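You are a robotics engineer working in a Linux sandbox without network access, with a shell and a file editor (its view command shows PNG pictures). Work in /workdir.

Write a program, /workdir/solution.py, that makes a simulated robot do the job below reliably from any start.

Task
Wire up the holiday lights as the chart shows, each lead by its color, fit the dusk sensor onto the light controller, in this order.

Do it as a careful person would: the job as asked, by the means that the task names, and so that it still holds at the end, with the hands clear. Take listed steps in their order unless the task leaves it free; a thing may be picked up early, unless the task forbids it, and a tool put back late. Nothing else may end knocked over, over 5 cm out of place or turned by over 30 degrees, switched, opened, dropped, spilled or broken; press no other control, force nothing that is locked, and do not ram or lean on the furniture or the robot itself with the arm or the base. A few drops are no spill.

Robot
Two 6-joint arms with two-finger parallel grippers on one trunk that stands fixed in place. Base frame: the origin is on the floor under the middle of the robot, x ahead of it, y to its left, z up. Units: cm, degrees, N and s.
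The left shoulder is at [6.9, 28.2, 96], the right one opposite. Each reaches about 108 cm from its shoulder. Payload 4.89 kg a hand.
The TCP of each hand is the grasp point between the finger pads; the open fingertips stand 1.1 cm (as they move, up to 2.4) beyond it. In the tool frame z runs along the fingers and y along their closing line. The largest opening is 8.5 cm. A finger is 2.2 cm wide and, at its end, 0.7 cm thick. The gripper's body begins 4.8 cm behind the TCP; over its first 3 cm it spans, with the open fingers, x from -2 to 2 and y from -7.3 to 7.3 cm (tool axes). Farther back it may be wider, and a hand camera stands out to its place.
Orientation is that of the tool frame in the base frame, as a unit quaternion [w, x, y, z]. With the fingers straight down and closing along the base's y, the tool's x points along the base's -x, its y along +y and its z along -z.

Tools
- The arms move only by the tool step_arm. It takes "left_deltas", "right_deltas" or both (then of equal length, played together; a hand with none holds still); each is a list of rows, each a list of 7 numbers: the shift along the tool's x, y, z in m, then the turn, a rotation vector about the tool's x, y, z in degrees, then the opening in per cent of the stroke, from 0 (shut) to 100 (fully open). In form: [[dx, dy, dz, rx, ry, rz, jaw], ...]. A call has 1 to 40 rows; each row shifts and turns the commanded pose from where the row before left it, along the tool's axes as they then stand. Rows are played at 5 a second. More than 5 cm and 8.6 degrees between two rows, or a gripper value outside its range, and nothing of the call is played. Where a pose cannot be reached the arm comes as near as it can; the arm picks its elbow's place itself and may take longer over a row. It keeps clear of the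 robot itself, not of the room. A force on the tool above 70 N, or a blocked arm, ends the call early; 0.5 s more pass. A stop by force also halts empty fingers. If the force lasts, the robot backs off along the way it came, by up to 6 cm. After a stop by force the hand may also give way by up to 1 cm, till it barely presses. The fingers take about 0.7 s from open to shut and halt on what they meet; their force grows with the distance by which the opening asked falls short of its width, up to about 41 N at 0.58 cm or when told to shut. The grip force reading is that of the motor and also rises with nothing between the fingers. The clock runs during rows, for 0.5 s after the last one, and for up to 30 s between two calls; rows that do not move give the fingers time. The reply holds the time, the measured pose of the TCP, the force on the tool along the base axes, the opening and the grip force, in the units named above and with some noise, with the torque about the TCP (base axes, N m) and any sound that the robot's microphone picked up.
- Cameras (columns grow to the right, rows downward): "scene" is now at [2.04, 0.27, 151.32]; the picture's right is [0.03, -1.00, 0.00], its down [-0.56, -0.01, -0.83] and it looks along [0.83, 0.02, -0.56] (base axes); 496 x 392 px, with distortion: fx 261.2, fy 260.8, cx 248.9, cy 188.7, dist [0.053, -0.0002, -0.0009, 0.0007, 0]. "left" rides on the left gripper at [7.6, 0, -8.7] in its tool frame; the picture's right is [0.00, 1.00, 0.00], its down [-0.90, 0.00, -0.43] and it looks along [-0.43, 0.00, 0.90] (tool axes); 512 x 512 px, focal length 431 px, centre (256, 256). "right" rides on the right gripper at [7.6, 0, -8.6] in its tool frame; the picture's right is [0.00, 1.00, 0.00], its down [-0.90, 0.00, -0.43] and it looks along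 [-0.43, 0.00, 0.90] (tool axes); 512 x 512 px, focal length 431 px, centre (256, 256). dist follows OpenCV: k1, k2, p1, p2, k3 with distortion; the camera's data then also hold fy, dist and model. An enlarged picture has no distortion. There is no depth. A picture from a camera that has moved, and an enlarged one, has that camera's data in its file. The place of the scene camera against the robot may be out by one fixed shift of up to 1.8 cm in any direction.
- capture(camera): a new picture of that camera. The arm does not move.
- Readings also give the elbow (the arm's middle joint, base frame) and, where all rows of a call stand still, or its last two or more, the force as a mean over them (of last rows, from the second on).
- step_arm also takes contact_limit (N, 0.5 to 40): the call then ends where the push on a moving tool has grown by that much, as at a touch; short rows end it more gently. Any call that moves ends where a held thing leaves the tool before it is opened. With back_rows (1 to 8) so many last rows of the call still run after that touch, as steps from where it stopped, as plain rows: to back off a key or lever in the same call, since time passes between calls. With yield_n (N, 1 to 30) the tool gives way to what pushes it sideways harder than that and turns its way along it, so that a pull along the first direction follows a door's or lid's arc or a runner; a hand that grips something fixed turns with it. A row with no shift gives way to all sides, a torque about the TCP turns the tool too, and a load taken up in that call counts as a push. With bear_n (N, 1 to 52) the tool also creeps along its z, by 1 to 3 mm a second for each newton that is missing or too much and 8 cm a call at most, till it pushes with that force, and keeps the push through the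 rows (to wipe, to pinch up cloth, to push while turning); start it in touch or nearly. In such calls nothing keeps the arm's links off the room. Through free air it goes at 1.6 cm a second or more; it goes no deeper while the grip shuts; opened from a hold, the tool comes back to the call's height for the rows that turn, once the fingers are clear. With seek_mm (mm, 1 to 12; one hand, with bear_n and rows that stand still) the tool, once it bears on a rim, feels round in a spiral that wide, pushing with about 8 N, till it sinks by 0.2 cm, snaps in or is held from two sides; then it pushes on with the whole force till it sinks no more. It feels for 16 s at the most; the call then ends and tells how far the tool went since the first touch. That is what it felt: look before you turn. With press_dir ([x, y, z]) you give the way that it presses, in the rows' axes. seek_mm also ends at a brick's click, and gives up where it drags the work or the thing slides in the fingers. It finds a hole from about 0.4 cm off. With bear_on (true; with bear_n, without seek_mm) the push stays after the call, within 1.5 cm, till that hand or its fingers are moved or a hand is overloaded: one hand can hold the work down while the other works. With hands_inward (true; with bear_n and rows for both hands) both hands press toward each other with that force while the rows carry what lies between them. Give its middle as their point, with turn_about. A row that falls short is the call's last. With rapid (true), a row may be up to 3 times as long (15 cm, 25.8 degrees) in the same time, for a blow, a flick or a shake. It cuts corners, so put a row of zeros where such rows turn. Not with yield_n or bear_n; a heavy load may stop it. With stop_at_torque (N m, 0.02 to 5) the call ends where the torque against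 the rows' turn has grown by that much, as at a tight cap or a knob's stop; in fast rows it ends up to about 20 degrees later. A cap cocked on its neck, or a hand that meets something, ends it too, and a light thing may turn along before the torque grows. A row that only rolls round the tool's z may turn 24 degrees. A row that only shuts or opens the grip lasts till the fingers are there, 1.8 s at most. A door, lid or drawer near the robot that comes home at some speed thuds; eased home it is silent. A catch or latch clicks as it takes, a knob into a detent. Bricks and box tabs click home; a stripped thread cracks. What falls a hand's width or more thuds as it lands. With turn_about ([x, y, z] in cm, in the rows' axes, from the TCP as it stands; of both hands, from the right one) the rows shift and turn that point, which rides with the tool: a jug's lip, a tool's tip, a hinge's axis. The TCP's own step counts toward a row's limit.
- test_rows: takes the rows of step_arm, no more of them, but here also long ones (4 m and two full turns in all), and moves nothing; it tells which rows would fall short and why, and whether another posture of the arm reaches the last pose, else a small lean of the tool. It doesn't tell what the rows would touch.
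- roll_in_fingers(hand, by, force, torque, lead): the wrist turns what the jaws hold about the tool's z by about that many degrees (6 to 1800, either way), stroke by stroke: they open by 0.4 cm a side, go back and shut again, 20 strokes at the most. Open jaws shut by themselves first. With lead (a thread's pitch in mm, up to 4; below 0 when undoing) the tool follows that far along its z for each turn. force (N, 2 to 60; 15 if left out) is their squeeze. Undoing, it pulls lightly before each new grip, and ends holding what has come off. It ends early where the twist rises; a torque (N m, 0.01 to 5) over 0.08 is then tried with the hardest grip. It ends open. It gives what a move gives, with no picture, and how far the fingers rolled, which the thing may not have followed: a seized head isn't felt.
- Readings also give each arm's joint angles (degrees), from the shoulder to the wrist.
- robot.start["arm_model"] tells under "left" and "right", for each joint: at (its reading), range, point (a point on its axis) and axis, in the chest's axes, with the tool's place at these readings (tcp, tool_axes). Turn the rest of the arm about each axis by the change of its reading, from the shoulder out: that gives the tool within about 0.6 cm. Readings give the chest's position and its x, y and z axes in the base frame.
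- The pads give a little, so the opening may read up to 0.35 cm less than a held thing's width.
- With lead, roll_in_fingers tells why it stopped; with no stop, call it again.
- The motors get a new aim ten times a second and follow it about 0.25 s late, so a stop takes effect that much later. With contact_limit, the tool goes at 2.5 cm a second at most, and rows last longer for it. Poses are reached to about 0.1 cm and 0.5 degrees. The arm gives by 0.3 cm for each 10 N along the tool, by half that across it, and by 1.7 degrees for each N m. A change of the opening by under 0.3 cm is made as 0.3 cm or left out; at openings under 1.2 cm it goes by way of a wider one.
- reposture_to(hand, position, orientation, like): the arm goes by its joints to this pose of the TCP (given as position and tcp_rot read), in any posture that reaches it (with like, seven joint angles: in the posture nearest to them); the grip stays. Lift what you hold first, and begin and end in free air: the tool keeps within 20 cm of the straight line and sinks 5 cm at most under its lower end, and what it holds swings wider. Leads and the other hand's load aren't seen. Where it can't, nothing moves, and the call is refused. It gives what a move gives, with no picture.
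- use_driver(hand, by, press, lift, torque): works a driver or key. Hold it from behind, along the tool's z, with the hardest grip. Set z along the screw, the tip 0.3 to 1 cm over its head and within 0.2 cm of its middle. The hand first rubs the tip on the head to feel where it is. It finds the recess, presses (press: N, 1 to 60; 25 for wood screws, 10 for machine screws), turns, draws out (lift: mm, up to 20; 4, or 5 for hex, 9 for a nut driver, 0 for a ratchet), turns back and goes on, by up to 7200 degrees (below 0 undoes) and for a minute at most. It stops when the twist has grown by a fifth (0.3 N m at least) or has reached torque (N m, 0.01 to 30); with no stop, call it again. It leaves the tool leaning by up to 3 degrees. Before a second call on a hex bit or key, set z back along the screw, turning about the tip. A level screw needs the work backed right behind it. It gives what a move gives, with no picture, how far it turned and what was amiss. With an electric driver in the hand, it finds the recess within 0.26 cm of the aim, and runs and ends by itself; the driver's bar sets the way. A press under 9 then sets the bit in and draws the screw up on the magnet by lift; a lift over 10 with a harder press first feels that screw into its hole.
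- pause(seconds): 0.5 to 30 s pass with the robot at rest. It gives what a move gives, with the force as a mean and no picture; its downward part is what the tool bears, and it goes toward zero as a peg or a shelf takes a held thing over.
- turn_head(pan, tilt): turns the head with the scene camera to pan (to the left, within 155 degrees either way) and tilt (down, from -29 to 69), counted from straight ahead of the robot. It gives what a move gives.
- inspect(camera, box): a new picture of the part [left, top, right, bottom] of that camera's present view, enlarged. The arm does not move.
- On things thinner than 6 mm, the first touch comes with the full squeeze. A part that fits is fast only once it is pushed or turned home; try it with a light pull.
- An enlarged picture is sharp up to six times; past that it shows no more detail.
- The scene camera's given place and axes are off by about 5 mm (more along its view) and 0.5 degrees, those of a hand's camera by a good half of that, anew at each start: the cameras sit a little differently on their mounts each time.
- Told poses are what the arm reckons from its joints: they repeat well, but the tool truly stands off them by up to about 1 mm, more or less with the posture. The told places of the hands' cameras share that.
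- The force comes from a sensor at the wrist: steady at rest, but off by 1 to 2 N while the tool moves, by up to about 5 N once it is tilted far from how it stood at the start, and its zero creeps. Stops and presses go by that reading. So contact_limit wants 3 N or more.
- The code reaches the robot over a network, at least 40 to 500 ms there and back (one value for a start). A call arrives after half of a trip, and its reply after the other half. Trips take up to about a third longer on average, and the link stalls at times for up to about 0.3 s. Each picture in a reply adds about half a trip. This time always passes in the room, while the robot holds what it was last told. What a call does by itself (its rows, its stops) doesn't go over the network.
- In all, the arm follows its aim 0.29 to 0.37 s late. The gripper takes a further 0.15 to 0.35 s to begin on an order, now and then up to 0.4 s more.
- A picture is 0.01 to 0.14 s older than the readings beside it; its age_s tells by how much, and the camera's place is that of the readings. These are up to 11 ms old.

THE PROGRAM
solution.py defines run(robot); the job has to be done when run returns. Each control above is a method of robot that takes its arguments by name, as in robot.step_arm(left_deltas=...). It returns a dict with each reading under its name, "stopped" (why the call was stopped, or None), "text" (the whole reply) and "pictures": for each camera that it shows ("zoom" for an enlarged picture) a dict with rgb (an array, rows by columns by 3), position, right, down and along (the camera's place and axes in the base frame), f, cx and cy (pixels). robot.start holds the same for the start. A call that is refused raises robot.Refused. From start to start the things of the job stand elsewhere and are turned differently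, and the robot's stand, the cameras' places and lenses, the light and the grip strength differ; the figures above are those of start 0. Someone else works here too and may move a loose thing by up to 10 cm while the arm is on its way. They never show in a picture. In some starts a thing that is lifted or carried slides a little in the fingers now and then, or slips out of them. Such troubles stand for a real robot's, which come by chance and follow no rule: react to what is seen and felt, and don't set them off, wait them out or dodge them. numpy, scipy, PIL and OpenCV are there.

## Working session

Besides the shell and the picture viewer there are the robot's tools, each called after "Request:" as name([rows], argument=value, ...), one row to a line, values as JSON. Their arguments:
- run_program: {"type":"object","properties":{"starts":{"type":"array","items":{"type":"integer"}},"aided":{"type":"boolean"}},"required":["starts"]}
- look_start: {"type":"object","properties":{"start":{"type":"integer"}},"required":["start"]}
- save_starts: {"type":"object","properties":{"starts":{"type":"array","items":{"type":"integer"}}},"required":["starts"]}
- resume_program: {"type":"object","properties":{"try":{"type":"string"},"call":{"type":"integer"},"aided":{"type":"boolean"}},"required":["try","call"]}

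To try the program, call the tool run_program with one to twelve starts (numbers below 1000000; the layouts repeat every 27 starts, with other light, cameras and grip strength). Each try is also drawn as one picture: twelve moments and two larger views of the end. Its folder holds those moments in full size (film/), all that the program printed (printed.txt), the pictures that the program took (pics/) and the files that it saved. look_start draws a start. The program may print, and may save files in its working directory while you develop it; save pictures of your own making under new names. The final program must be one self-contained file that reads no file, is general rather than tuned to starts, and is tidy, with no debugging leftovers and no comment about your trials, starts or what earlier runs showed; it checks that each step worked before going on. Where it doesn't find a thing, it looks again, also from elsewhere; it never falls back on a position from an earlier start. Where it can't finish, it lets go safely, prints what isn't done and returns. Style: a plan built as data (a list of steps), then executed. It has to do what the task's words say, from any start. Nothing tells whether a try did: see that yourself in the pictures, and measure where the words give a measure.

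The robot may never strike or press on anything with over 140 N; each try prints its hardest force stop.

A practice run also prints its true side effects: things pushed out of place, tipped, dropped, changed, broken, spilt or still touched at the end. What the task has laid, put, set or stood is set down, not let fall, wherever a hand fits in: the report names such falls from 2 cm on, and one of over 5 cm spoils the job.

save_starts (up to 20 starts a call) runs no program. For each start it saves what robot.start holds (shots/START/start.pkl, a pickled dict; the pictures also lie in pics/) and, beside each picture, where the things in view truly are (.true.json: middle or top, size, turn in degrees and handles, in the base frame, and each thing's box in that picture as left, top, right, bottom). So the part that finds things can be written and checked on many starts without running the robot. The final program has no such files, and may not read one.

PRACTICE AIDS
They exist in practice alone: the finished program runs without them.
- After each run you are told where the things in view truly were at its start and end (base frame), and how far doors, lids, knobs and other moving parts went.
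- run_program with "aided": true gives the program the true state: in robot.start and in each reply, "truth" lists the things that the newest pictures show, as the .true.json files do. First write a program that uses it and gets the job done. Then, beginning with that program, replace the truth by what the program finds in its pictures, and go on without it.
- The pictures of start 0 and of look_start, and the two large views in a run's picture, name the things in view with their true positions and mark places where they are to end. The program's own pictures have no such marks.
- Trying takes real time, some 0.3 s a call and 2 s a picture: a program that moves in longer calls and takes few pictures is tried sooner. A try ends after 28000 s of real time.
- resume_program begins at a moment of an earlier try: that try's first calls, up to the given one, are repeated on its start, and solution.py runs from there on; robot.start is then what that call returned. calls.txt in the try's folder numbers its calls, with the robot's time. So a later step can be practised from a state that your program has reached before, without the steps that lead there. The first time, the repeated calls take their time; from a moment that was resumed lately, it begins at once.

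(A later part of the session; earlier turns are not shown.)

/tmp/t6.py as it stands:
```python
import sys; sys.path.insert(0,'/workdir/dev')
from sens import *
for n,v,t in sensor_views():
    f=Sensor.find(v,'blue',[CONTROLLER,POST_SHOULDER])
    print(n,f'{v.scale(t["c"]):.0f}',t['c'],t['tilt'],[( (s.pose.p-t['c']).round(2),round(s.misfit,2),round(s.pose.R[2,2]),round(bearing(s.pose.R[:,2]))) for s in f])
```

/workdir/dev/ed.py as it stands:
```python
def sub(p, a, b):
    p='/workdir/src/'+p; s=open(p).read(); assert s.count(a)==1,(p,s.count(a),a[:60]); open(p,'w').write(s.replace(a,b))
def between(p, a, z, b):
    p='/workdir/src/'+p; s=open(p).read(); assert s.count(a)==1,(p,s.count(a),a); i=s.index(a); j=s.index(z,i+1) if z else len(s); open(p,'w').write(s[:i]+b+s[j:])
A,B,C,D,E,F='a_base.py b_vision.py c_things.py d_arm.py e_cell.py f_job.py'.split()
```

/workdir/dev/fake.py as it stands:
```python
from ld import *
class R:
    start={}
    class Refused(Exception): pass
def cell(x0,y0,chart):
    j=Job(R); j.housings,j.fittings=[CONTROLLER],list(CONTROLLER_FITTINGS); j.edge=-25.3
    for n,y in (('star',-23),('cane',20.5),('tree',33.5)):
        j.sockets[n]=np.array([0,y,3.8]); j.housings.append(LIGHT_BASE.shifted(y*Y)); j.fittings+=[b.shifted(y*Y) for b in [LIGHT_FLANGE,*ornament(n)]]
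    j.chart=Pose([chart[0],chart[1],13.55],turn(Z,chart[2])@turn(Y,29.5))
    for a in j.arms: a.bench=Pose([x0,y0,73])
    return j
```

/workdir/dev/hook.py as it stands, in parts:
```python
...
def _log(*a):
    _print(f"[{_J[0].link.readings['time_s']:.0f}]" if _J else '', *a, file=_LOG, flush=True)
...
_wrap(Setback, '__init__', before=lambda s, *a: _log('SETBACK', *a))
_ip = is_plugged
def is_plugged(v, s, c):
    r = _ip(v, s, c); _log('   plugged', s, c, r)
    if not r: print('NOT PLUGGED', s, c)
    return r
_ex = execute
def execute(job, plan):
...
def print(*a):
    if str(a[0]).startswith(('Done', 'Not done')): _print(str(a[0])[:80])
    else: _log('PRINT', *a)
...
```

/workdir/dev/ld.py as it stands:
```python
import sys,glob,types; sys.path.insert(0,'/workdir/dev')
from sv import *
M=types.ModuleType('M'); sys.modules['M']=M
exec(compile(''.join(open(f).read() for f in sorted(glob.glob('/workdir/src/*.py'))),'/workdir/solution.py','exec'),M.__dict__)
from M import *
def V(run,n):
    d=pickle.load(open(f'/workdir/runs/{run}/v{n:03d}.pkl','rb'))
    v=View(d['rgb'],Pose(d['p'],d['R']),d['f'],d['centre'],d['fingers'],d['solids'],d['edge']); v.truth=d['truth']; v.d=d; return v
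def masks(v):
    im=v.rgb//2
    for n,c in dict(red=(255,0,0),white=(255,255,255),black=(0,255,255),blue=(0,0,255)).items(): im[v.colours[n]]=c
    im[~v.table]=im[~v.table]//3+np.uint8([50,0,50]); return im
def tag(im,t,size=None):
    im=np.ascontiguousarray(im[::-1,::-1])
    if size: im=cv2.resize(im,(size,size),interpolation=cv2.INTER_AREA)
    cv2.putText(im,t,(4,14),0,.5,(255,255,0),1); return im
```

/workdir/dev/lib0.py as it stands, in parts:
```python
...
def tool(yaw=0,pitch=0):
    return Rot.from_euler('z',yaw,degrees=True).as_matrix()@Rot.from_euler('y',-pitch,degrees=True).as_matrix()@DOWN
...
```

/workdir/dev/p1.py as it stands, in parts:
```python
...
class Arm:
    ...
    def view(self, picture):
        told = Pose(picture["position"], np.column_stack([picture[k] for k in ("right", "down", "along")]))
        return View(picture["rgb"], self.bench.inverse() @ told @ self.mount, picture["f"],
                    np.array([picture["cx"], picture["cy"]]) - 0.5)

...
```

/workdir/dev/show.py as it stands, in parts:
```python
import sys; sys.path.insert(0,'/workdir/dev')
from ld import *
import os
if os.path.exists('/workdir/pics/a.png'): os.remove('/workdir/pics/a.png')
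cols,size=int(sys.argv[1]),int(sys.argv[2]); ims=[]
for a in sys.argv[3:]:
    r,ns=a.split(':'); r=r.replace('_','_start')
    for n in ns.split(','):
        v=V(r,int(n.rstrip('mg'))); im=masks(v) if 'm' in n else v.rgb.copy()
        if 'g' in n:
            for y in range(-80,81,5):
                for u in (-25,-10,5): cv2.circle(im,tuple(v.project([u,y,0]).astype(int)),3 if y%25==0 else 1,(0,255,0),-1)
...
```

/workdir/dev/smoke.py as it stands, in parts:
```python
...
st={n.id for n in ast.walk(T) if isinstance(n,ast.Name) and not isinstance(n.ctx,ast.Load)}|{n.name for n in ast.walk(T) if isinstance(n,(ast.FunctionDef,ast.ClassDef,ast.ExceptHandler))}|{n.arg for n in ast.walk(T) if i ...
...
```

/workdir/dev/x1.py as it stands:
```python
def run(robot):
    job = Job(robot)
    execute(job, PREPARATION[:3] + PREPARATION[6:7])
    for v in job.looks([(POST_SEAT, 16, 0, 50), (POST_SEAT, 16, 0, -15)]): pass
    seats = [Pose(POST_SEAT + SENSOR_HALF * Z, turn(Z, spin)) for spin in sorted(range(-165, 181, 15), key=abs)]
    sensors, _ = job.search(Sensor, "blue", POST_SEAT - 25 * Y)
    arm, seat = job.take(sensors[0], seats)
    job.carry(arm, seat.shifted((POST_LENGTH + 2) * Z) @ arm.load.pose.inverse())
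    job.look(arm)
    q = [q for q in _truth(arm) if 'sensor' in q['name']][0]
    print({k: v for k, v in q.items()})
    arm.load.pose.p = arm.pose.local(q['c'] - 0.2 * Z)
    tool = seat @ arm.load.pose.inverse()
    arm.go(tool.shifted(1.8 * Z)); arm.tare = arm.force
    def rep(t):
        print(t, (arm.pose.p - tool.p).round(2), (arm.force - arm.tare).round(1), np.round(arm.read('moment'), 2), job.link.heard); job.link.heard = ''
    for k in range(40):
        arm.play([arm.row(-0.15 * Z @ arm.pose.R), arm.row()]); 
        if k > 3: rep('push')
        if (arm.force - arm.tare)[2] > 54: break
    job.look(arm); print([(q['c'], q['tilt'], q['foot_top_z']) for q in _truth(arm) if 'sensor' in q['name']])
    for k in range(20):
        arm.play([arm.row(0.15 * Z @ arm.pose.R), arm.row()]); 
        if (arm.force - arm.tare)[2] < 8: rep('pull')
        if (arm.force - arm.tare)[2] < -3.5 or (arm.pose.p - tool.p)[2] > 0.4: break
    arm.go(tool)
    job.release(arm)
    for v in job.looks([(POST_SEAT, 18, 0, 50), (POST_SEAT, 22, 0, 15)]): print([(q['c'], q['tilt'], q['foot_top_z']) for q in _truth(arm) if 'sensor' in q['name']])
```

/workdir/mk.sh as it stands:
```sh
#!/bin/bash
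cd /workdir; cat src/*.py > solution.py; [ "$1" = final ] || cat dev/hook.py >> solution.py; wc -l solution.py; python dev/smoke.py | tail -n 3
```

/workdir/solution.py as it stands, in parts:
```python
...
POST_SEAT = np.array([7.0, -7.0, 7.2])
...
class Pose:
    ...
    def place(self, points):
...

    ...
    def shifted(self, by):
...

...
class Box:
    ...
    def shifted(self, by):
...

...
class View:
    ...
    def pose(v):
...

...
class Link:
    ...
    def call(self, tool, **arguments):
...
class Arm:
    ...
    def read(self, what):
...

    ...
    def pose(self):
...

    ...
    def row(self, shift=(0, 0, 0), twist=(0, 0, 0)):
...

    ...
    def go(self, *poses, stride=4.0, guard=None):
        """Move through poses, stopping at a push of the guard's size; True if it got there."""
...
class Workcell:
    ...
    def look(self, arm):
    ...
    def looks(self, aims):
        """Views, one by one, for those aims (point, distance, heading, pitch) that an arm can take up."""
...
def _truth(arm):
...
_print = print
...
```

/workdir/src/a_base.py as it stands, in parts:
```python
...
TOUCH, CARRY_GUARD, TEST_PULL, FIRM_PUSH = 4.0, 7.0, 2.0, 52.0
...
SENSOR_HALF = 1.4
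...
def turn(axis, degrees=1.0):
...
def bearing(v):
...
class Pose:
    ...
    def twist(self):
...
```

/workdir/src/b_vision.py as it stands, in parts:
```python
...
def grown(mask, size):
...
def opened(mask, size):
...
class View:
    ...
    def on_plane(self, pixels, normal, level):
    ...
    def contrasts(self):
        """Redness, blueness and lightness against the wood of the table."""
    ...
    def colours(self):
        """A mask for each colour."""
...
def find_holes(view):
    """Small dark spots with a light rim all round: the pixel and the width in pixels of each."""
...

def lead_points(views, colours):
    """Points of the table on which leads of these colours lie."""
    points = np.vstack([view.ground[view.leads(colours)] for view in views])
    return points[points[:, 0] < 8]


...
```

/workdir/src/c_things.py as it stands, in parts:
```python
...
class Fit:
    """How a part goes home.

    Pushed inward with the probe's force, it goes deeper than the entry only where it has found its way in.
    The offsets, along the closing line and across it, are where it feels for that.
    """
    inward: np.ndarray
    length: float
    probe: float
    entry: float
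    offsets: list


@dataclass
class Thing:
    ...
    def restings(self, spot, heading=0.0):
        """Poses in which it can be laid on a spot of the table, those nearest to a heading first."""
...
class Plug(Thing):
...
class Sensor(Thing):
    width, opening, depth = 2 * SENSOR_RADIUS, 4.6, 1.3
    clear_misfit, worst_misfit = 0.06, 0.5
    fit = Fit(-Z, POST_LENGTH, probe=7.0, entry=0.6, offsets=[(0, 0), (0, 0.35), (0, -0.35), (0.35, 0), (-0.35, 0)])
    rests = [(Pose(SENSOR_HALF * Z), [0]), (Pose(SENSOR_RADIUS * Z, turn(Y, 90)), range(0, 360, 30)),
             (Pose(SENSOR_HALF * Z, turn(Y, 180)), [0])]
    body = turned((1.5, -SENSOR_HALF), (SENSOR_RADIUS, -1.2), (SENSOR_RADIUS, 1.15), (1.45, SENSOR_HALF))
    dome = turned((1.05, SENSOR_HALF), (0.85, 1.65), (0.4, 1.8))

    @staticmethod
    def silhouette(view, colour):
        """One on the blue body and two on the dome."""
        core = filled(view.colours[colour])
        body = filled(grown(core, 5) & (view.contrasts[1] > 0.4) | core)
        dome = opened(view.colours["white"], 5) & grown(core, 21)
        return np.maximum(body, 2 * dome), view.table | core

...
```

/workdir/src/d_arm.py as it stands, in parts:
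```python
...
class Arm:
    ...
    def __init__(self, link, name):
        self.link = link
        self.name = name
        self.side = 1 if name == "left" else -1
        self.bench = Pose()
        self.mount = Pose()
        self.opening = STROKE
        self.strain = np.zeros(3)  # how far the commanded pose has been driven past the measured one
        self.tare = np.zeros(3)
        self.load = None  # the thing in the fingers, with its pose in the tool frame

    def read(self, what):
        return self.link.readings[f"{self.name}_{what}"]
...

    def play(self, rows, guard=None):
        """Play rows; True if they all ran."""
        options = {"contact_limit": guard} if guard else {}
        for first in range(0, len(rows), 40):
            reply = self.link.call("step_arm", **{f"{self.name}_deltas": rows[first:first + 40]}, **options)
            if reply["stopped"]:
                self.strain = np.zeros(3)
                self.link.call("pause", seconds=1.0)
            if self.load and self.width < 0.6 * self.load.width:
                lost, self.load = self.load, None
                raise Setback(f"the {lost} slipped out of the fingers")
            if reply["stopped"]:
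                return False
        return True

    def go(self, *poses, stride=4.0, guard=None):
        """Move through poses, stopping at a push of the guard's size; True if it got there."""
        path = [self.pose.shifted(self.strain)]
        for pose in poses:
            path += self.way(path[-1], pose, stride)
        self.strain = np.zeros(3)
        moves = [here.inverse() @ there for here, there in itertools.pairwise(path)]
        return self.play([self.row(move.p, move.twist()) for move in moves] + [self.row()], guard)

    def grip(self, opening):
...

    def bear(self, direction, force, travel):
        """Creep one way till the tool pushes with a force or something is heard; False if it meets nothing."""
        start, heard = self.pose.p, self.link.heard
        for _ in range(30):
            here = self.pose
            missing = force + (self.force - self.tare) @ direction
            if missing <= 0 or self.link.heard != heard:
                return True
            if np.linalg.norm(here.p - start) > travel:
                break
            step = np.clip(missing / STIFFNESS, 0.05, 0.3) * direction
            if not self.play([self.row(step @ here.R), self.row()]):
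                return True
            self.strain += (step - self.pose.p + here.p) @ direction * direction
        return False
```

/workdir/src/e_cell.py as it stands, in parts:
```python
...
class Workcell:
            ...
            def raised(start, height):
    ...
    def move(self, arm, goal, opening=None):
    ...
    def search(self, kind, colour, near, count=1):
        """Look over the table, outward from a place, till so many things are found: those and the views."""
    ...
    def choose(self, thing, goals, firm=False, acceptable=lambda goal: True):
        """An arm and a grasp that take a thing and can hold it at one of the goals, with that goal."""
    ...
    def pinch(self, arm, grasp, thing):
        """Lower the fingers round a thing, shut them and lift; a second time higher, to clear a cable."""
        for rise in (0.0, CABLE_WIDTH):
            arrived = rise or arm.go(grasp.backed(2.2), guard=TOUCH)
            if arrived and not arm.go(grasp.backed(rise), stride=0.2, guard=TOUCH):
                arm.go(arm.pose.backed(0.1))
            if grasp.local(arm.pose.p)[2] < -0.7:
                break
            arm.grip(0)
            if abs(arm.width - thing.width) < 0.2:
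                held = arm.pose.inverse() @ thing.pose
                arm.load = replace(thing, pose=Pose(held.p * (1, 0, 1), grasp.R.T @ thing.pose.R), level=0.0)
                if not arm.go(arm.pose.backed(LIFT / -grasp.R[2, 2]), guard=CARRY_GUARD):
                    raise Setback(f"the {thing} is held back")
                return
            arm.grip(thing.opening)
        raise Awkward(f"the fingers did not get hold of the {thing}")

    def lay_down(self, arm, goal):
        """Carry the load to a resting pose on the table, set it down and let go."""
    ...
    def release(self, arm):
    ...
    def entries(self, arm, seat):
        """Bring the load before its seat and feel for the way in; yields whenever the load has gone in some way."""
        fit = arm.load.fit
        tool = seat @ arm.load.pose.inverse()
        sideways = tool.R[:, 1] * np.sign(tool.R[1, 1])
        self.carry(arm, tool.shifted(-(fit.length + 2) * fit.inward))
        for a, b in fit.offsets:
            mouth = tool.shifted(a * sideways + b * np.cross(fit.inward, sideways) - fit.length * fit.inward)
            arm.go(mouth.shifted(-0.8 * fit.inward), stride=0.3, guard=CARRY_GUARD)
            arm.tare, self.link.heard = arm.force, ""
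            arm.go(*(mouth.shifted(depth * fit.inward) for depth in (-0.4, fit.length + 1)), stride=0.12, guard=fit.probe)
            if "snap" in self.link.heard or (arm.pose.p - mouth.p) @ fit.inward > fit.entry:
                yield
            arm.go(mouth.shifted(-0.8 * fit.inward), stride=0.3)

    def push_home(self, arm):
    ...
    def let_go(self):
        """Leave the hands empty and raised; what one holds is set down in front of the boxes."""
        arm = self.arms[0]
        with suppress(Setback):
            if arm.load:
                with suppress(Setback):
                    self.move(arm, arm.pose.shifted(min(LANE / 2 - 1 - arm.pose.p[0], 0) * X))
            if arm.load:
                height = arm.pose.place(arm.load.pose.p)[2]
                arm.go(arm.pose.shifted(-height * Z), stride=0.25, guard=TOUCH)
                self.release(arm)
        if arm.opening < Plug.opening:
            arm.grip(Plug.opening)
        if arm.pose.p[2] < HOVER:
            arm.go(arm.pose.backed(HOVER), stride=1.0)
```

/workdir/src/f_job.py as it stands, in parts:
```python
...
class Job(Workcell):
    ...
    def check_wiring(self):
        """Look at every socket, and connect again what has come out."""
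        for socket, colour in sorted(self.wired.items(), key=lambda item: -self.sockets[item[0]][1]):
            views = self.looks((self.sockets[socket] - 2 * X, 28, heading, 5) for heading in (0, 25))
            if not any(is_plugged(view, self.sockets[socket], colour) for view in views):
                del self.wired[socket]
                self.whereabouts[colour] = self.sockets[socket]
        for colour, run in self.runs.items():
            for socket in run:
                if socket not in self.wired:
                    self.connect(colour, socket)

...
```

```bash
cd /workdir && cat > dev/sum.py <<'E'
import re,sys,glob
for d in sorted(sum((glob.glob('/workdir/runs/'+a+'*') for a in sys.argv[1:] if a[0]!='-'),[])):
    out=[];step='';pk=0;prev=None
    for l in open(d+'/log.txt'):
        t=l.split(']')[0][1:]
        if 'STEP' in l: step=' '.join(w for w in l.split()[2:-1] if w not in('the','lead','into','plug'))
        elif 'SETBACK' in l or 'CRASH' in l or 'NOT PLUGGED' in l:
            m=l.split('] ',1)[1].strip().replace('SETBACK ','')
            out.append('+' if prev==(step,m) else f'\n  !{t} v{lk} {step}: {m};'); prev=(step,m)
        elif '  look ' in l: lk=l.split()[2]
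        elif ' push ' in l: pk=0
        elif 'INHAND' in l:
            m=re.search(r'err \[(.*?)\] tilt(\d+)',l)
            if m and ('-v' in sys.argv or max(abs(float(x)) for x in m[1].split())>0.25): out.append('['+','.join(m[1].split())+f' t{m[2]}]')
        elif 'STOP' in l: pk+=1
        elif 'push_home' in l: out.append(f"{'ok' if 'True' in l else 'NO'}{pk}"+('(pop)' if 'pop' in l else '')); prev=None
        elif 'press_down' in l: out.append('press'+l.split()[-1])
        elif ' took ' in l: out.append('^')
        elif ' tug' in l: out.append('TUG')
    print(d.split('/')[-1],' '.join(out).replace('^ ','^'))
E
python dev/sum.py 016 -v
```

```text
016_start13 ^^[-0.12,-0.03,-0.08 t90] ok1 ^[-0.12,0.03,-0.11 t95] ok1 ^^[-0.01,0.06,-0.13 t92] ok1 ^[-0.05,0.05,-0.05 t90] ok1 ^^[-0.06,0.04,-0.13 t90] ok1 ^[0.01,-0.04,-0.04 t90] ok1 
  !645 v61 fit dusk sensor: no grasp suits the blue sensor; + + + + + + +
016_start18 ^[-0.09,-0.07,-0.08 t91] ok1 ^[-0.09,-0.11,-0.06 t92] ok1 ^^[0.03,-0.1,-0. t90] ok1 ^[-0.01,-0.06,-0.03 t90] ok1 ^^[-0.07,-0.08,-0.04 t90] ok1 ^[-0.03,-0.1,-0.08 t91] ok1 ^[0.05,-0.16,-0.04 t1] ok1
016_start2 ^[-0.02,0.02,-0.02 t90] ok1 ^[-0.14,0.01,-0.2 t88] ok2 ^^[-0.02,-0.04,-0.01 t90] ok1 ^[0.06,0.03,-0.05 t90] ok1 ^^[-0.07,0.02,0.04 t89] ok1 ^[-0.03,-0.,-0.01 t90] ok1 ^[0.01,0.02,0.04 t0] ok1
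016_start23 ^^^[0.01,0.04,-0.02 t90] ok1 ^[-0.02,0.02,-0.07 t89] ok1 ^^^[0.05,0.01,-0.1 t90] ok1 ^[0.01,-0.02,-0.09 t90] ok1 ^^[-0.01,-0.02,0.01 t90] ok1 ^[0.02,0.03,0.04 t90] ok1 
  !703 v59 check wiring: PRINT NOT PLUGGED [ 0.  -6.   3.8] black; + 
  !798 v77 check wiring: no black plug lies within reach; + 
  !961 v112 check wiring: the thing to be taken is not seen from close by;
016_start3 ^^[-0.02,-0.,0.01 t90] ok1 ^[-0.08,-0.05,0.08 t90] ok1 ^^[0.04,-0.01,0.03 t90] ok1 ^[-0.01,0.07,0.06 t90] ok1 ^[0.01,0.06,0.09 t90] ok1 ^[-0.02,0.04,0.06 t90] ok1 ^[0.01,-0.07,0. t0] NO1 pressTrue
016_start6 ^[-0.06,-0.03,-0.06 t90] ok1 ^[0.03,-0.07,-0.01 t90] ok1 ^^[-0.06,-0.07,-0.02 t90] ok1 ^[-0.09,-0.07,-0.07 t90] ok1 ^^[-0.02,0.02,-0.09 t90] ok1 ^[-0.01,-0.06,-0.04 t90] ok1 ^[0.06,-0.07,-0.08 t1] ^[0.11,-0.08,-0.05 t0] 
  !721 v61 fit dusk sensor: the sensor did not go onto its post; 
  !756 v65 fit dusk sensor: no grasp suits the blue sensor; + + + + + +
```

```bash
cd /workdir && awk '/STEP fit the dusk/{f=1} f' runs/016_start13/log.txt | grep -v '    \. ' | head -10 | cut -c1-130; echo; awk '/STEP fit the dusk/{f=1} f' runs/016_start6/log.txt | head -75 | grep -v look | cut -c1-135; echo;  awk '/STEP fit the dusk/{f=1} f' runs/016_start3/log.txt | grep -A30 INHAND | cut -c1-100; python dev/show.py 4 320 016_23:58,59 016_6:61,65 016_13:60,61
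```

```text
[614] STEP fit the dusk sensor cpu23
[616]   look 57 right
[616]    found blue sensor [14.01 -1.97  1.4 ] hd4 up1 mis0.27 | true [13.95 -1.99  1.31] hd-4 tilt0
[620]   look 58 right
[620]    found blue sensor [14.06 -1.96  1.4 ] hd-4 up1 mis0.06 | true [13.95 -1.99  1.31] hd-4 tilt0
[630]   look 59 left
[630]    found blue sensor [14.04 -1.99  1.7 ] hd-110 up0 mis0.43 | true [13.99 -2.01  1.35] hd-4 tilt0
[637]   look 60 right
[637]  take blue sensor [14.06 -1.96  1.4 ] hd-4 up1 mis0.06
[645]   look 61 right

[576] STEP fit the dusk sensor cpu22
[578]     . r 6 [ -1.51 -11.41  29.2 ] hd0 tilt8 F [-0.1 -0.7 -1.2] w 8.52  
[578]    found blue sensor [ 16.4  -11.38   1.4 ] hd-1 up1 mis0.03 | true [ 16.4  -11.37   1.32] hd122 tilt0
[582]     . r 10 [-18.55 -41.09  30.81] hd0 tilt8 F [ 0.4  0.6 -1. ] w 8.52  
[582]  take blue sensor [ 16.4  -11.38   1.4 ] hd-1 up1 mis0.03
[588]     . r 4 [-18.54 -41.09  30.81] hd0 tilt8 F [ 0.4  0.3 -1.3] w 4.64  
[594]     . r 29 [ 11.03 -11.11   9.15] hd166 tilt41 F [ 0.3  0.7 -1.6] w 4.64  
[594]    found blue sensor [ 16.42 -11.3    1.4 ] hd-0 up1 mis0.06 | true [ 16.4  -11.37   1.32] hd122 tilt0
[598]     . r 3 [ 14.18 -11.31   5.35] hd166 tilt41 F [ 0.4  0.6 -1.9] w 4.64  
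[601]     . r 12 [ 15.59 -11.22   3.66] hd166 tilt40 F [ 0.3  0.4 -1.8] w 4.64  
[603]     . r 4 [ 15.6  -11.23   3.69] hd166 tilt40 F [ 0.5  0.8 -1.6] w 3.37  
[606]     . r 3 [ 11.87 -11.14   8.07] hd166 tilt40 F [ 1.   0.6 -1.8] w 3.37  
[606]  took right hold [-0.84  0.    2.28] goal [ -2.4 -40.    1.4] -60
[626]     . r 25 [ -2.89 -39.34   8.06] hd107 tilt41 F [ 0.4  0.  -0.4] w 3.37  
[626]  push [ -2.4 -40.    5.8]
[626]    INHAND dusk sensor err [ 0.06 -0.07 -0.08] tilt1 yaw-28.0
[628]     . r 2 [ -2.96 -39.37   4.89] hd107 tilt40 F [ 0.6  0.2 -0.1] w 3.37  
[631]     . r 8 [ -2.9  -39.26   3.69] hd107 tilt40 F [1.1 0.  0. ] w 3.37  
[633]     . r 4 [ -2.91 -39.27   3.69] hd107 tilt41 F [ 0.4 -0.3 -0.6] w 4.64  
[635]     . r 9 [ -5.1  -35.27   8.99] hd107 tilt41 F [ 0.4 -0.4 -0.4] w 4.64  
[639]     . r 16 [-21.54 -40.13  29.18] hd-0 tilt8 F [ 0.5 -0.2 -1.1] w 4.64  
[642]     . r 4 [-21.53 -40.12  29.17] hd-0 tilt8 F [ 0.4 -0.1 -1.4] w 8.52  
[642]    found blue sensor [ -2.4 -40.    1.4] hd-2 up1 mis0.02 | true [ -2.39 -39.98   1.32] hd63 tilt0
[642]  take blue sensor [ -2.4 -40.    1.4] hd-2 up1 mis0.02
[644]     . r 4 [-21.53 -40.12  29.17] hd-0 tilt8 F [ 0.3 -0.2 -1.2] w 4.64  
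[647]     . r 8 [ -5.92 -40.01   9.01] hd0 tilt25 F [-0.4  0.4 -1.4] w 4.64  
[647]    found blue sensor [ -2.48 -39.96   1.4 ] hd-2 up1 mis0.03 | true [ -2.39 -39.98   1.32] hd63 tilt0
[650]     . r 3 [ -3.96 -39.92   4.83] hd-1 tilt25 F [ 0.  0. -1.] w 4.64  
[654]     . r 13 [ -2.98 -39.95   2.82] hd-1 tilt25 F [ 0.6  0.5 -1.2] w 4.64  
[656]     . r 4 [ -2.98 -39.94   2.83] hd-1 tilt25 F [ 0.5  0.6 -0.9] w 3.37  
[659]     . r 3 [ -5.02 -39.89   7.17] hd-1 tilt25 F [ 0.6  0.  -1.4] w 3.37  
[659]  took right hold [ 0.16 -0.    1.5 ] goal [ 7.  -7.   8.6] 0
[678]     . r 25 [ 6.5  -7.01 13.3 ] hd2 tilt25 F [ 0.2 -0.3 -1.6] w 3.37  
[678]  push [ 7.  -7.  11.8]
[678]    INHAND dusk sensor err [ 0.11 -0.08 -0.05] tilt0 yaw-25.0
[680]     . r 6 [ 6.49 -7.03 11.99] hd2 tilt25 F [ 0.6  0.1 -1.6] w 3.37  
[684]     . r 26 [ 6.53 -7.   10.94] hd2 tilt25 F [-0.3  0.2 -0.5] w 3.37  STOP stopped in row 14 (right hand): the force on the tool c
[687]     . r 5 [ 6.58 -6.99 11.99] hd2 tilt26 F [ 0.4 -0.1 -1.7] w 3.37  
[689]     . r 2 [ 6.81 -7.06 11.99] hd1 tilt25 F [-0.1 -0.3 -1.7] w 3.37  
[692]     . r 27 [ 6.9 -7.  11.2] hd2 tilt25 F [-0.   0.4  0. ] w 3.37  STOP stopped in row 13 (right hand): the force on the tool chan
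[695]     . r 4 [ 6.82 -6.96 12.  ] hd2 tilt25 F [ 0.6  0.4 -2.1] w 3.37  
[697]     . r 4 [ 6.21 -6.97 12.11] hd2 tilt25 F [ 0.8  0.  -1.7] w 3.37  
[701]     . r 28 [ 6.21 -7.07 11.08] hd2 tilt26 F [ 0.6  0.2 -1. ] w 3.37  STOP stopped in row 15 (right hand): the force on the tool c
[704]     . r 5 [ 6.08 -7.06 11.98] hd1 tilt25 F [ 0.3 -0.1 -1.8] w 3.37  
[706]     . r 3 [ 6.52 -6.67 12.01] hd2 tilt25 F [ 0.4  0.1 -1.2] w 3.37  
[709]     . r 27 [ 6.47 -6.72 11.12] hd2 tilt25 F [ 0.7  0.  -0.4] w 3.37  STOP stopped in row 14 (right hand): the force on the tool c
[713]     . r 5 [ 6.55 -6.57 12.02] hd2 tilt25 F [ 0.4  0.2 -1.7] w 3.37  
[714]     . r 4 [ 6.53 -7.38 12.02] hd2 tilt25 F [-0.   0.5 -1.5] w 3.37  
[718]     . r 27 [ 6.52 -7.23 11.09] hd2 tilt25 F [ 0.8  0.8 -0.4] w 3.37  STOP stopped in row 14 (right hand): the force on the tool c
[721]     . r 5 [ 6.55 -7.46 11.99] hd2 tilt25 F [ 0.4  0.1 -1.7] w 3.37  
[721] SETBACK the sensor did not go onto its post
[721] PRINT fit the dusk sensor: the sensor did not go onto its post
[721]  let_go
[728]     . r 8 [-6.46 -7.37 12.06] hd1 tilt25 F [ 0.6  0.4 -1.2] w 3.37  
[735]     . r 40 [-6.41 -7.39  4.67] hd1 tilt25 F [ 0.  -0.2  0.6] w 3.37  STOP stopped in row 33 (right hand): the force on the tool c
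[739]     . r 4 [-6.43 -7.4   4.72] hd1 tilt25 F [ 0.1  0.3 -0.5] w 4.64  
[741]     . r 8 [-9.37 -7.46 11.07] hd1 tilt25 F [ 0.5  0.1 -0.8] w 4.64  
[741] STEP fit the dusk sensor cpu27
[744]     . r 11 [-21.51 -39.98  29.07] hd0 tilt8 F [ 0.6  0.2 -0.9] w 4.64  
[746]     . r 4 [-21.49 -39.96  29.13] hd0 tilt8 F [ 0.6 -0.3 -0.5] w 8.52  
[749]     . r 6 [ -1.53 -40.02  29.09] hd-0 tilt8 F [-0.3 -1.1 -0.8] w 8.52  
[752]     . r 10 [-21.52 -12.06  29.19] hd-0 tilt8 F [ 0.6 -0.7 -0.7] w 8.52  
[752]    found blue sensor [-11.89  -5.53   1.4 ] hd178 up-1 mis0.03 | true [-12.    -5.58   1.32] hd-87 tilt180
[756]     . r 9 [-18.64 -41.03  30.8 ] hd0 tilt8 F [ 0.   0.  -0.8] w 8.52  

[592]    INHAND dusk sensor err [ 0.01 -0.07  0.  ] tilt0 yaw119.0
[594]     . r 6 [ 6.61 -6.95 12.09] hd-2 tilt15 F [-0.2 -0.8  0. ] w 3.36  
[599]     . r 27 [ 6.65 -7.01 10.3 ] hd-2 tilt15 F [ 0.2 -1.1  2.2] w 3.36  STOP stopped in row 22 (
[602]     . r 2 [ 6.66 -7.01 10.29] hd-2 tilt15 F [-0.2 -1.4  5.9] w 3.36  
[603]     . r 2 [ 6.67 -7.01 10.28] hd-2 tilt15 F [-1.5 -2.  10.8] w 3.36  
[605]     . r 2 [ 6.68 -7.02 10.28] hd-2 tilt15 F [-2.7 -2.4 15.7] w 3.36  
[606]     . r 2 [ 6.68 -7.02 10.27] hd-2 tilt16 F [-3.8 -3.1 20.2] w 3.36  
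[607]     . r 2 [ 6.68 -7.02 10.26] hd-2 tilt16 F [-5.1 -3.5 24.7] w 3.36  
[609]     . r 2 [ 6.71 -7.03 10.15] hd-2 tilt16 F [-5.9 -4.3 27.7] w 3.36  
[610]     . r 2 [ 6.74 -7.01  9.91] hd-2 tilt16 F [-4.5 -3.8 28.2] w 3.36  
[611]     . r 2 [ 6.77 -7.02  9.68] hd-2 tilt16 F [-5.3 -4.2 29.1] w 3.36  
[612]     . r 2 [ 6.79 -6.98  9.4 ] hd-2 tilt16 F [-3.4 -3.1 29.5] w 3.36  
[612]  push_home False  [-3.2 -2.3 29.5]
[615]     . r 8 [ 6.75 -7.    9.45] hd-2 tilt15 F [ 0.7 -1.1  3.3] w 3.36  
[617]     . r 4 [ 6.64 -7.    9.36] hd-2 tilt15 F [-0.7 -0.6  1.3] w 4.59  
[620]     . r 8 [ 4.82 -6.88 16.09] hd-2 tilt15 F [-0.7 -0.9 -0.4] w 4.59  
[622]     . r 4 [ 4.82 -6.89 16.09] hd-2 tilt15 F [-0.7 -0.7 -0.2] w 0.0  
[624]     . r 3 [ 6.78 -7.07 14.89] hd-0 tilt5 F [-0.5 -0.9  0.4] w 0.0  
[628]     . r 22 [ 6.81 -7.08 12.67] hd-0 tilt5 F [ 0.6 -0.9  1.9] w 0.0  STOP stopped in row 18 (ri
[631]     . r 2 [ 6.83 -7.08 12.67] hd-0 tilt5 F [-0.  -1.2  5.8] w 0.0  
[632]     . r 2 [ 6.84 -7.06 12.66] hd-0 tilt5 F [-0.3 -1.4 10.6] w 0.0  
[634]     . r 2 [ 6.85 -7.07 12.65] hd-0 tilt5 F [-1.6 -2.2 15.7] w 0.0  
[635]     . r 2 [ 6.84 -7.07 12.63] hd-0 tilt5 F [-2.8 -2.2 20.3] w 0.0  
[636]     . r 2 [ 6.71 -7.02 12.54] hd-0 tilt5 F [-6.1 -2.8 24. ] w 0.0  
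[637]     . r 2 [ 6.71 -7.02 12.54] hd-0 tilt5 F [-6.8 -3.5 29.1] w 0.0  
[639]     . r 2 [ 6.75 -7.05 12.53] hd-0 tilt5 F [-7.5 -4.3 33.8] w 0.0 snap 
[642]     . r 12 [ 6.85 -7.06 14.82] hd0 tilt5 F [ 0.6 -1.   0.4] w 0.0  
[642]  press_down True
[644]     . r 4 [ 2.45 -6.99 23.18] hd-0 tilt4 F [ 0.2 -1.5  0. ] w 0.0  
[646]     . r 4 [ 2.45 -6.99 23.18] hd-0 tilt4 F [ 0.2 -1.7  0.4] w 8.51  
[646]   look 57 right
```

View /workdir/pics/a.png

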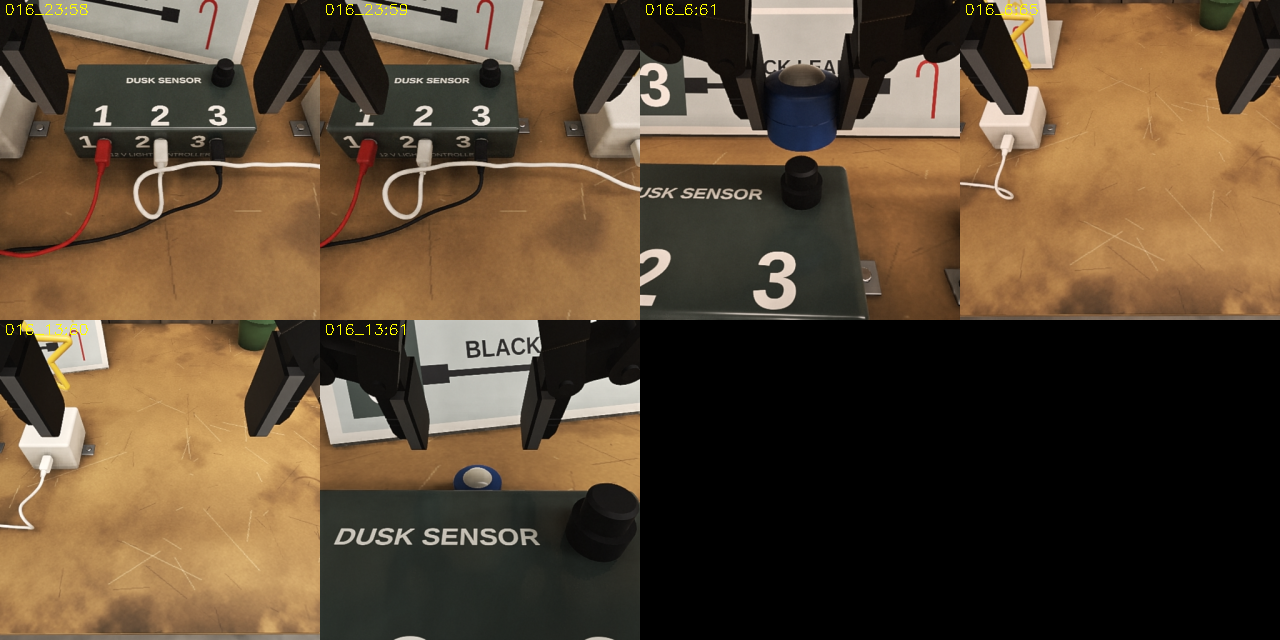

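```bash
cd /workdir && python - <<'E'
s=open('dev/x1.py').read()
i=s.index("    def rep(t)")
s=s[:i].replace("    for v in job.looks([(POST_SEAT, 16, 0, 50), (POST_SEAT, 16, 0, -15)]): pass\n","").replace("    print({k: v for k, v in q.items()})\n","")+'''    def st():
        job.look(arm); q = [q for q in _truth(arm) if 'sensor' in q['name']][0]
        return f"t{q['tilt']}e{(q['c']-arm.pose.place(arm.load.pose.p)).round(2)}"
    def up(o):
        arm.go(tool.shifted(2 * Z + o), stride=.4); arm.go(tool.shifted(1.8 * Z + o), stride=.4)
    for ax in (Y, X):
        out = []
        for o in (0, .1, -.1, .2, -.2, .3, -.3, .45, -.45):
            up(o * ax); arm.go(tool.shifted(.4 * Z + o * ax), stride=.12, guard=11)
            out.append(f"{o}:{1.2-(arm.pose.p-tool.p)[2]:.2f}"); arm.go(arm.pose.shifted(1.2*Z), stride=.4)
        _print(' '.join(out), st())
    for o in (.3*Y, -.45*Y, .3*X, -.3*X, .5*X, -.5*X):
        up(o); arm.go(tool.shifted(1.4 * Z + o), stride=.12)
        r = job.link.call('step_arm', **{arm.name+'_deltas': [arm.row()]*3}, bear_n=10, seek_mm=7, press_dir=[float(x) for x in -Z @ arm.pose.R])
        d = (arm.pose.p-tool.p).round(2); arm.go(arm.pose.shifted(1.8*Z), stride=.4); _print(o, d, st())
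'''
s=s.replace("q['c'] - 0.2 * Z","q['c']")
open('dev/x2.py','w').write(s)
E
./mk.sh >/dev/null; cat dev/x2.py >> solution.py;  python dev/show.py 4 320 016_6:64,64m 016_13:61m,59m; grep -A1 'look 61' runs/016_start13/log.txt
```

```text
[645]   look 61 right
[645]    found blue sensor [14.   -1.98  1.7 ] hd-72 up0 mis0.48 | true [13.95 -1.99  1.31] hd-4 tilt0
```

Request:
run_program(starts=[9], aided=true)

```text
start 9: the program ran to its end; ended at 342 s after 164 calls; force stops 0; side effects: hl sensor is still touched; picture: runs/017_start9/film.png
truly, at the start (base frame, cm): red lead middle [66.4, 9.0, 73.3]; red plug middle [78.4, 15.8, 73.7], turned -107.0 degrees; red plug middle [72.6, -3.3, 73.7], turned -107.0 degrees; white lead middle [64.3, 18.8, 73.4]; white plug middle [72.6, 29.9, 73.7], turned -83.0 degrees; white plug middle [75.1, 10.0, 73.7], turned -84.0 degrees; black lead middle [66.2, -24.3, 73.3]; black plug middle [73.0, -12.3, 73.7], turned -76.0 degrees; black plug middle [77.9, -31.7, 73.7], turned -76.0 degrees; light controller middle [88.0, 5.0, 77.2], turned -90.0 degrees; dusk sensor middle [93.9, -28.6, 74.4], turned -171.0 degrees
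truly, at the end (base frame, cm): red lead middle [66.4, 9.0, 73.3]; red plug middle [78.4, 15.8, 73.7], turned -107.0 degrees; red plug middle [72.6, -3.3, 73.7], turned -107.0 degrees; white lead middle [64.3, 18.8, 73.4]; white plug middle [72.6, 29.9, 73.7], turned -83.0 degrees; white plug middle [75.1, 10.0, 73.7], turned -84.0 degrees; black lead middle [66.2, -24.3, 73.3]; black plug middle [73.0, -12.3, 73.7], turned -76.0 degrees; light controller middle [88.0, 5.0, 77.2], turned -90.0 degrees; dusk sensor middle [90.1, -2.0, 83.5], turned -179.0 degrees; wiring chart middle [108.2, 7.5, 86.3], turned -95.0 degrees
0:0.74 0.1:0.31 -0.1:0.78 0.2:0.30 -0.2:0.30 0.3:0.22 -0.3:0.24 0.45:0.06 -0.45:0.01 t2e[ 0.11 -0.01 -0.02]
0:0.74 0.1:0.86 -0.1:0.76 0.2:0.79 -0.2:0.29 0.3:0.17 -0.3:0.28 0.45:0.07 -0.45:0.05 t1e[ 0.03  0.01 -0.  ]
[0.  0.3 0. ] [-0.05  0.05  0.13] t3e[ 0.04 -0.03  0.06]
[-0.   -0.45 -0.  ] [-0.12 -0.08  0.14] t5e[ 0.06 -0.04  0.02]
[0.3 0.  0. ] [-0.   -0.05  0.03] t1e[ 0.1  -0.02  0.02]
[-0.3 -0.  -0. ] [-0.08  0.05  0.07] t1e[ 0.08 -0.04  0.08]
[0.5 0.  0. ] [0.07 0.   0.1 ] t4e[ 0.1  -0.07  0.02]
[-0.5 -0.  -0. ] [-0.07  0.04  0.01] t0e[ 0.07 -0.02  0.1 ]
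```

View /workdir/pics/a.png

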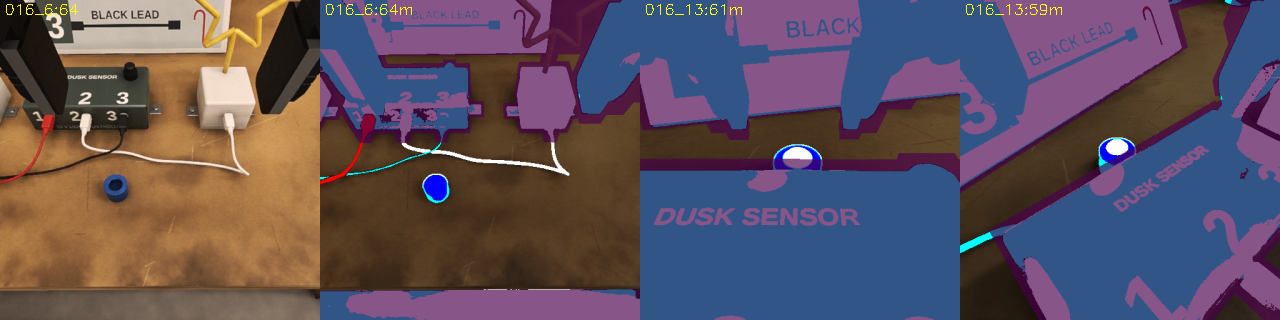

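```bash
cd /workdir/dev && python - <<'EOF'
from ed import *
sub(C,'''        dome = opened(view.colours["white"], 5) & grown(core, 21)
''','''        shaded = core & ~view.colours[colour] & (view.contrasts[2] > -1.0)
        dome = opened(view.colours["white"] & grown(core, 21) | shaded, 5)
''')
sub(C,'''    The offsets, along the closing line and across it, are where it feels for that.
''','''    It feels for that at the offsets (along the closing line and across it), and round each in a spiral.
''')
sub(C,"    offsets: list\n","    offsets: list\n    spiral: float = 0.0\n")
sub(C,"probe=7.0, entry=0.6, offsets=[(0, 0), (0, 0.35), (0, -0.35), (0.35, 0), (-0.35, 0)])","probe=10.0, entry=0.65, offsets=[(0, 0), (0, 0.4), (0, -0.4)], spiral=0.7)")
sub(E,'''            arm.go(*(mouth.shifted(depth * fit.inward) for depth in (-0.4, fit.length + 1)), stride=0.12, guard=fit.probe)
''','''            depths = (-0.3,) if fit.spiral else (-0.4, fit.length + 1)
            arm.go(*(mouth.shifted(depth * fit.inward) for depth in depths), stride=0.12, guard=fit.probe)
            if fit.spiral:
                arm.seek(fit.inward, fit.probe, fit.spiral)
''')
sub(E,'''            arm.go(mouth.shifted(-0.8 * fit.inward), stride=0.3)
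''','''            arm.go(arm.pose.shifted(((mouth.p - arm.pose.p) @ fit.inward - 0.8) * fit.inward), stride=0.3)
''')
sub(D,'''    def play(self, rows, guard=None):
        """Play rows; True if they all ran."""
        options = {"contact_limit": guard} if guard else {}
''','''    def play(self, rows, **options):
        """Play rows; True if they all ran."""
''')
sub(D,'''        return self.play([self.row(move.p, move.twist()) for move in moves] + [self.row()], guard)
''','''        rows = [self.row(move.p, move.twist()) for move in moves] + [self.row()]
        return self.play(rows, contact_limit=guard) if guard else self.play(rows)
''')
sub(D,'''    def bear(self''','''    def seek(self, direction, force, width):
        """Bear on a rim and feel round in a spiral till the tool sinks."""
        self.play([self.row()] * 3, bear_n=force, seek_mm=10 * width, press_dir=(direction @ self.pose.R).tolist())

    def bear(self''')
sub(D,'''        self.load = None  # the thing in the fingers, with its pose in the tool frame
''','''        self.load = None  # the thing in the fingers, with its pose in the tool frame
        self.origin = None  # the pose in which that thing lay
''')
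sub(E,'''                arm.load = replace(thing,''','''                arm.origin = thing.pose
                arm.load = replace(thing,''')
between(E,'''        """Leave the hands empty and raised''',"        if arm.opening < Plug.opening",'''        """Leave the hands empty and raised. A load goes back to where it lay, or else down on the spot."""
        arm = self.arms[0]
        with suppress(Setback):
            if arm.load:
                self.lay_down(arm, arm.origin)
        with suppress(Setback):
            if arm.load:
                height = arm.pose.place(arm.load.pose.p)[2]
                arm.go(arm.pose.shifted(-height * Z), stride=0.25, guard=TOUCH)
                self.release(arm)
''')
between(B,"def is_plugged","def lead_points",'''def is_empty(view, socket):
    """Whether a socket's hole shows."""
    return any(np.linalg.norm(view.on_plane(pixel, X, 0) - socket) < 0.4 for pixel, _ in find_holes(view))


''')
between(F,"            views = self.looks((self.sockets[socket] - 2","                del self.wired",'''            if any(is_empty(view, self.sockets[socket]) for view in self.looks([(self.sockets[socket], 28, 0, 22)])):
''')
s=open('hook.py').read()
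i=s.index('_ip = is_plugged'); j=s.index('_ex = execute')
s=s[:i]+'''_ip = is_empty
def is_empty(v, s):
    r = _ip(v, s)
    if r: _log('NOT PLUGGED', s)
    return r
'''+s[j:]
open('hook.py','w').write(s)
EOF
cd ..; ./mk.sh; sed -i "s/sensor_views()/sensor_views(sys.argv[1])/" /tmp/t6.py; python /tmp/t6.py '01[246]*' | sed 's/np.float64//g;s/array//g' | awk '{k=$3$4$5$2; if(c[k]++<1)print}' | grep -v '\] 0 \[.*, 1, 0)\]'; cat > /tmp/t9.py <<'E'
import sys,time; sys.path.insert(0,'/workdir/dev')
from fake import *
seats = [Pose(POST_SEAT + SENSOR_HALF * Z, turn(Z, spin)) for spin in sorted(range(-165, 181, 15), key=abs)]
def d(c): return c and (c[0].name,c[1].p,round(bearing(-c[1].R[:,0])),round(np.degrees(np.arccos(-c[1].R[2,2]))),'goal',c[2].R[:,2])
j=cell(88,5,(28.5,-5.3,-2))
for R in [turn(Z,178)@turn(Y,180)]+[turn(Z,h)@turn(Y,90) for h in (0,60,120,180,-90)]:
  t=Sensor('blue',Pose([-12,-5.6,1.4 if abs(R[2,2])>.5 else 1.7],R)); t0=time.time(); print()
  for _ in range(4):
    if j.choose(t,seats,True): print('done',round(time.time()-t0,1)); break
    goals=[p for k in range(60) for p in t.restings(np.array([-2-k/10,-41,0]),-60)]
    lo=lambda firm: lambda pose: j.choose(replace(t,pose=pose),seats,firm)
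    c=j.choose(t,goals,acceptable=lo(True)) or j.choose(t,goals,acceptable=lo(False)); print(d(c),round(time.time()-t0,1))
    if not c: break
    t=replace(t,pose=c[2])
E
timeout 300 python /tmp/t9.py | sed 's/np.float64//g;s/array//g'
```

```text
1405 solution.py
undefined set() unused set()
Not done: calibrate the left hand; calibrate the right hand; survey the bench; m
2_1:62 11 [-14.18  -1.03   1.67] 94 [(([-0.02, -0.03,  0.03]), (0.02), 0, -10)]
2_1:64 22 [-14.23  -1.12   1.65] 94 [(([0.16, 0.14, 0.05]), (0.03), 0, -10)]
2_1:65 11 [-14.23  -1.12   1.65] 94 [(([0.02, 0.06, 0.05]), (0.01), 0, -11)]
4_2:22 26 [ 6.62 -7.16  9.09] 22 [(([45.59, -0.83, -7.39]), (0.0), 0, -50)]
4_2:23 22 [ 6.62 -7.16  9.09] 22 [(([ 0.01, -0.21, -0.49]), (0.11), 1, 0)]
4_9:21 25 [ 7.   -6.94  8.57] 0 [(([-1.79, -0.05,  0.33]), (0.0), 0, 0)]
6_18:15 13 [ 13.39 -17.03   1.37] 0 [(([-0.05,  0.07,  0.03]), (0.34), -1, 1)]
6_6:64 11 [-12.    -5.58   1.32] 180 [(([0.11, 0.06, 0.08]), (0.03), -1, -2)]
```

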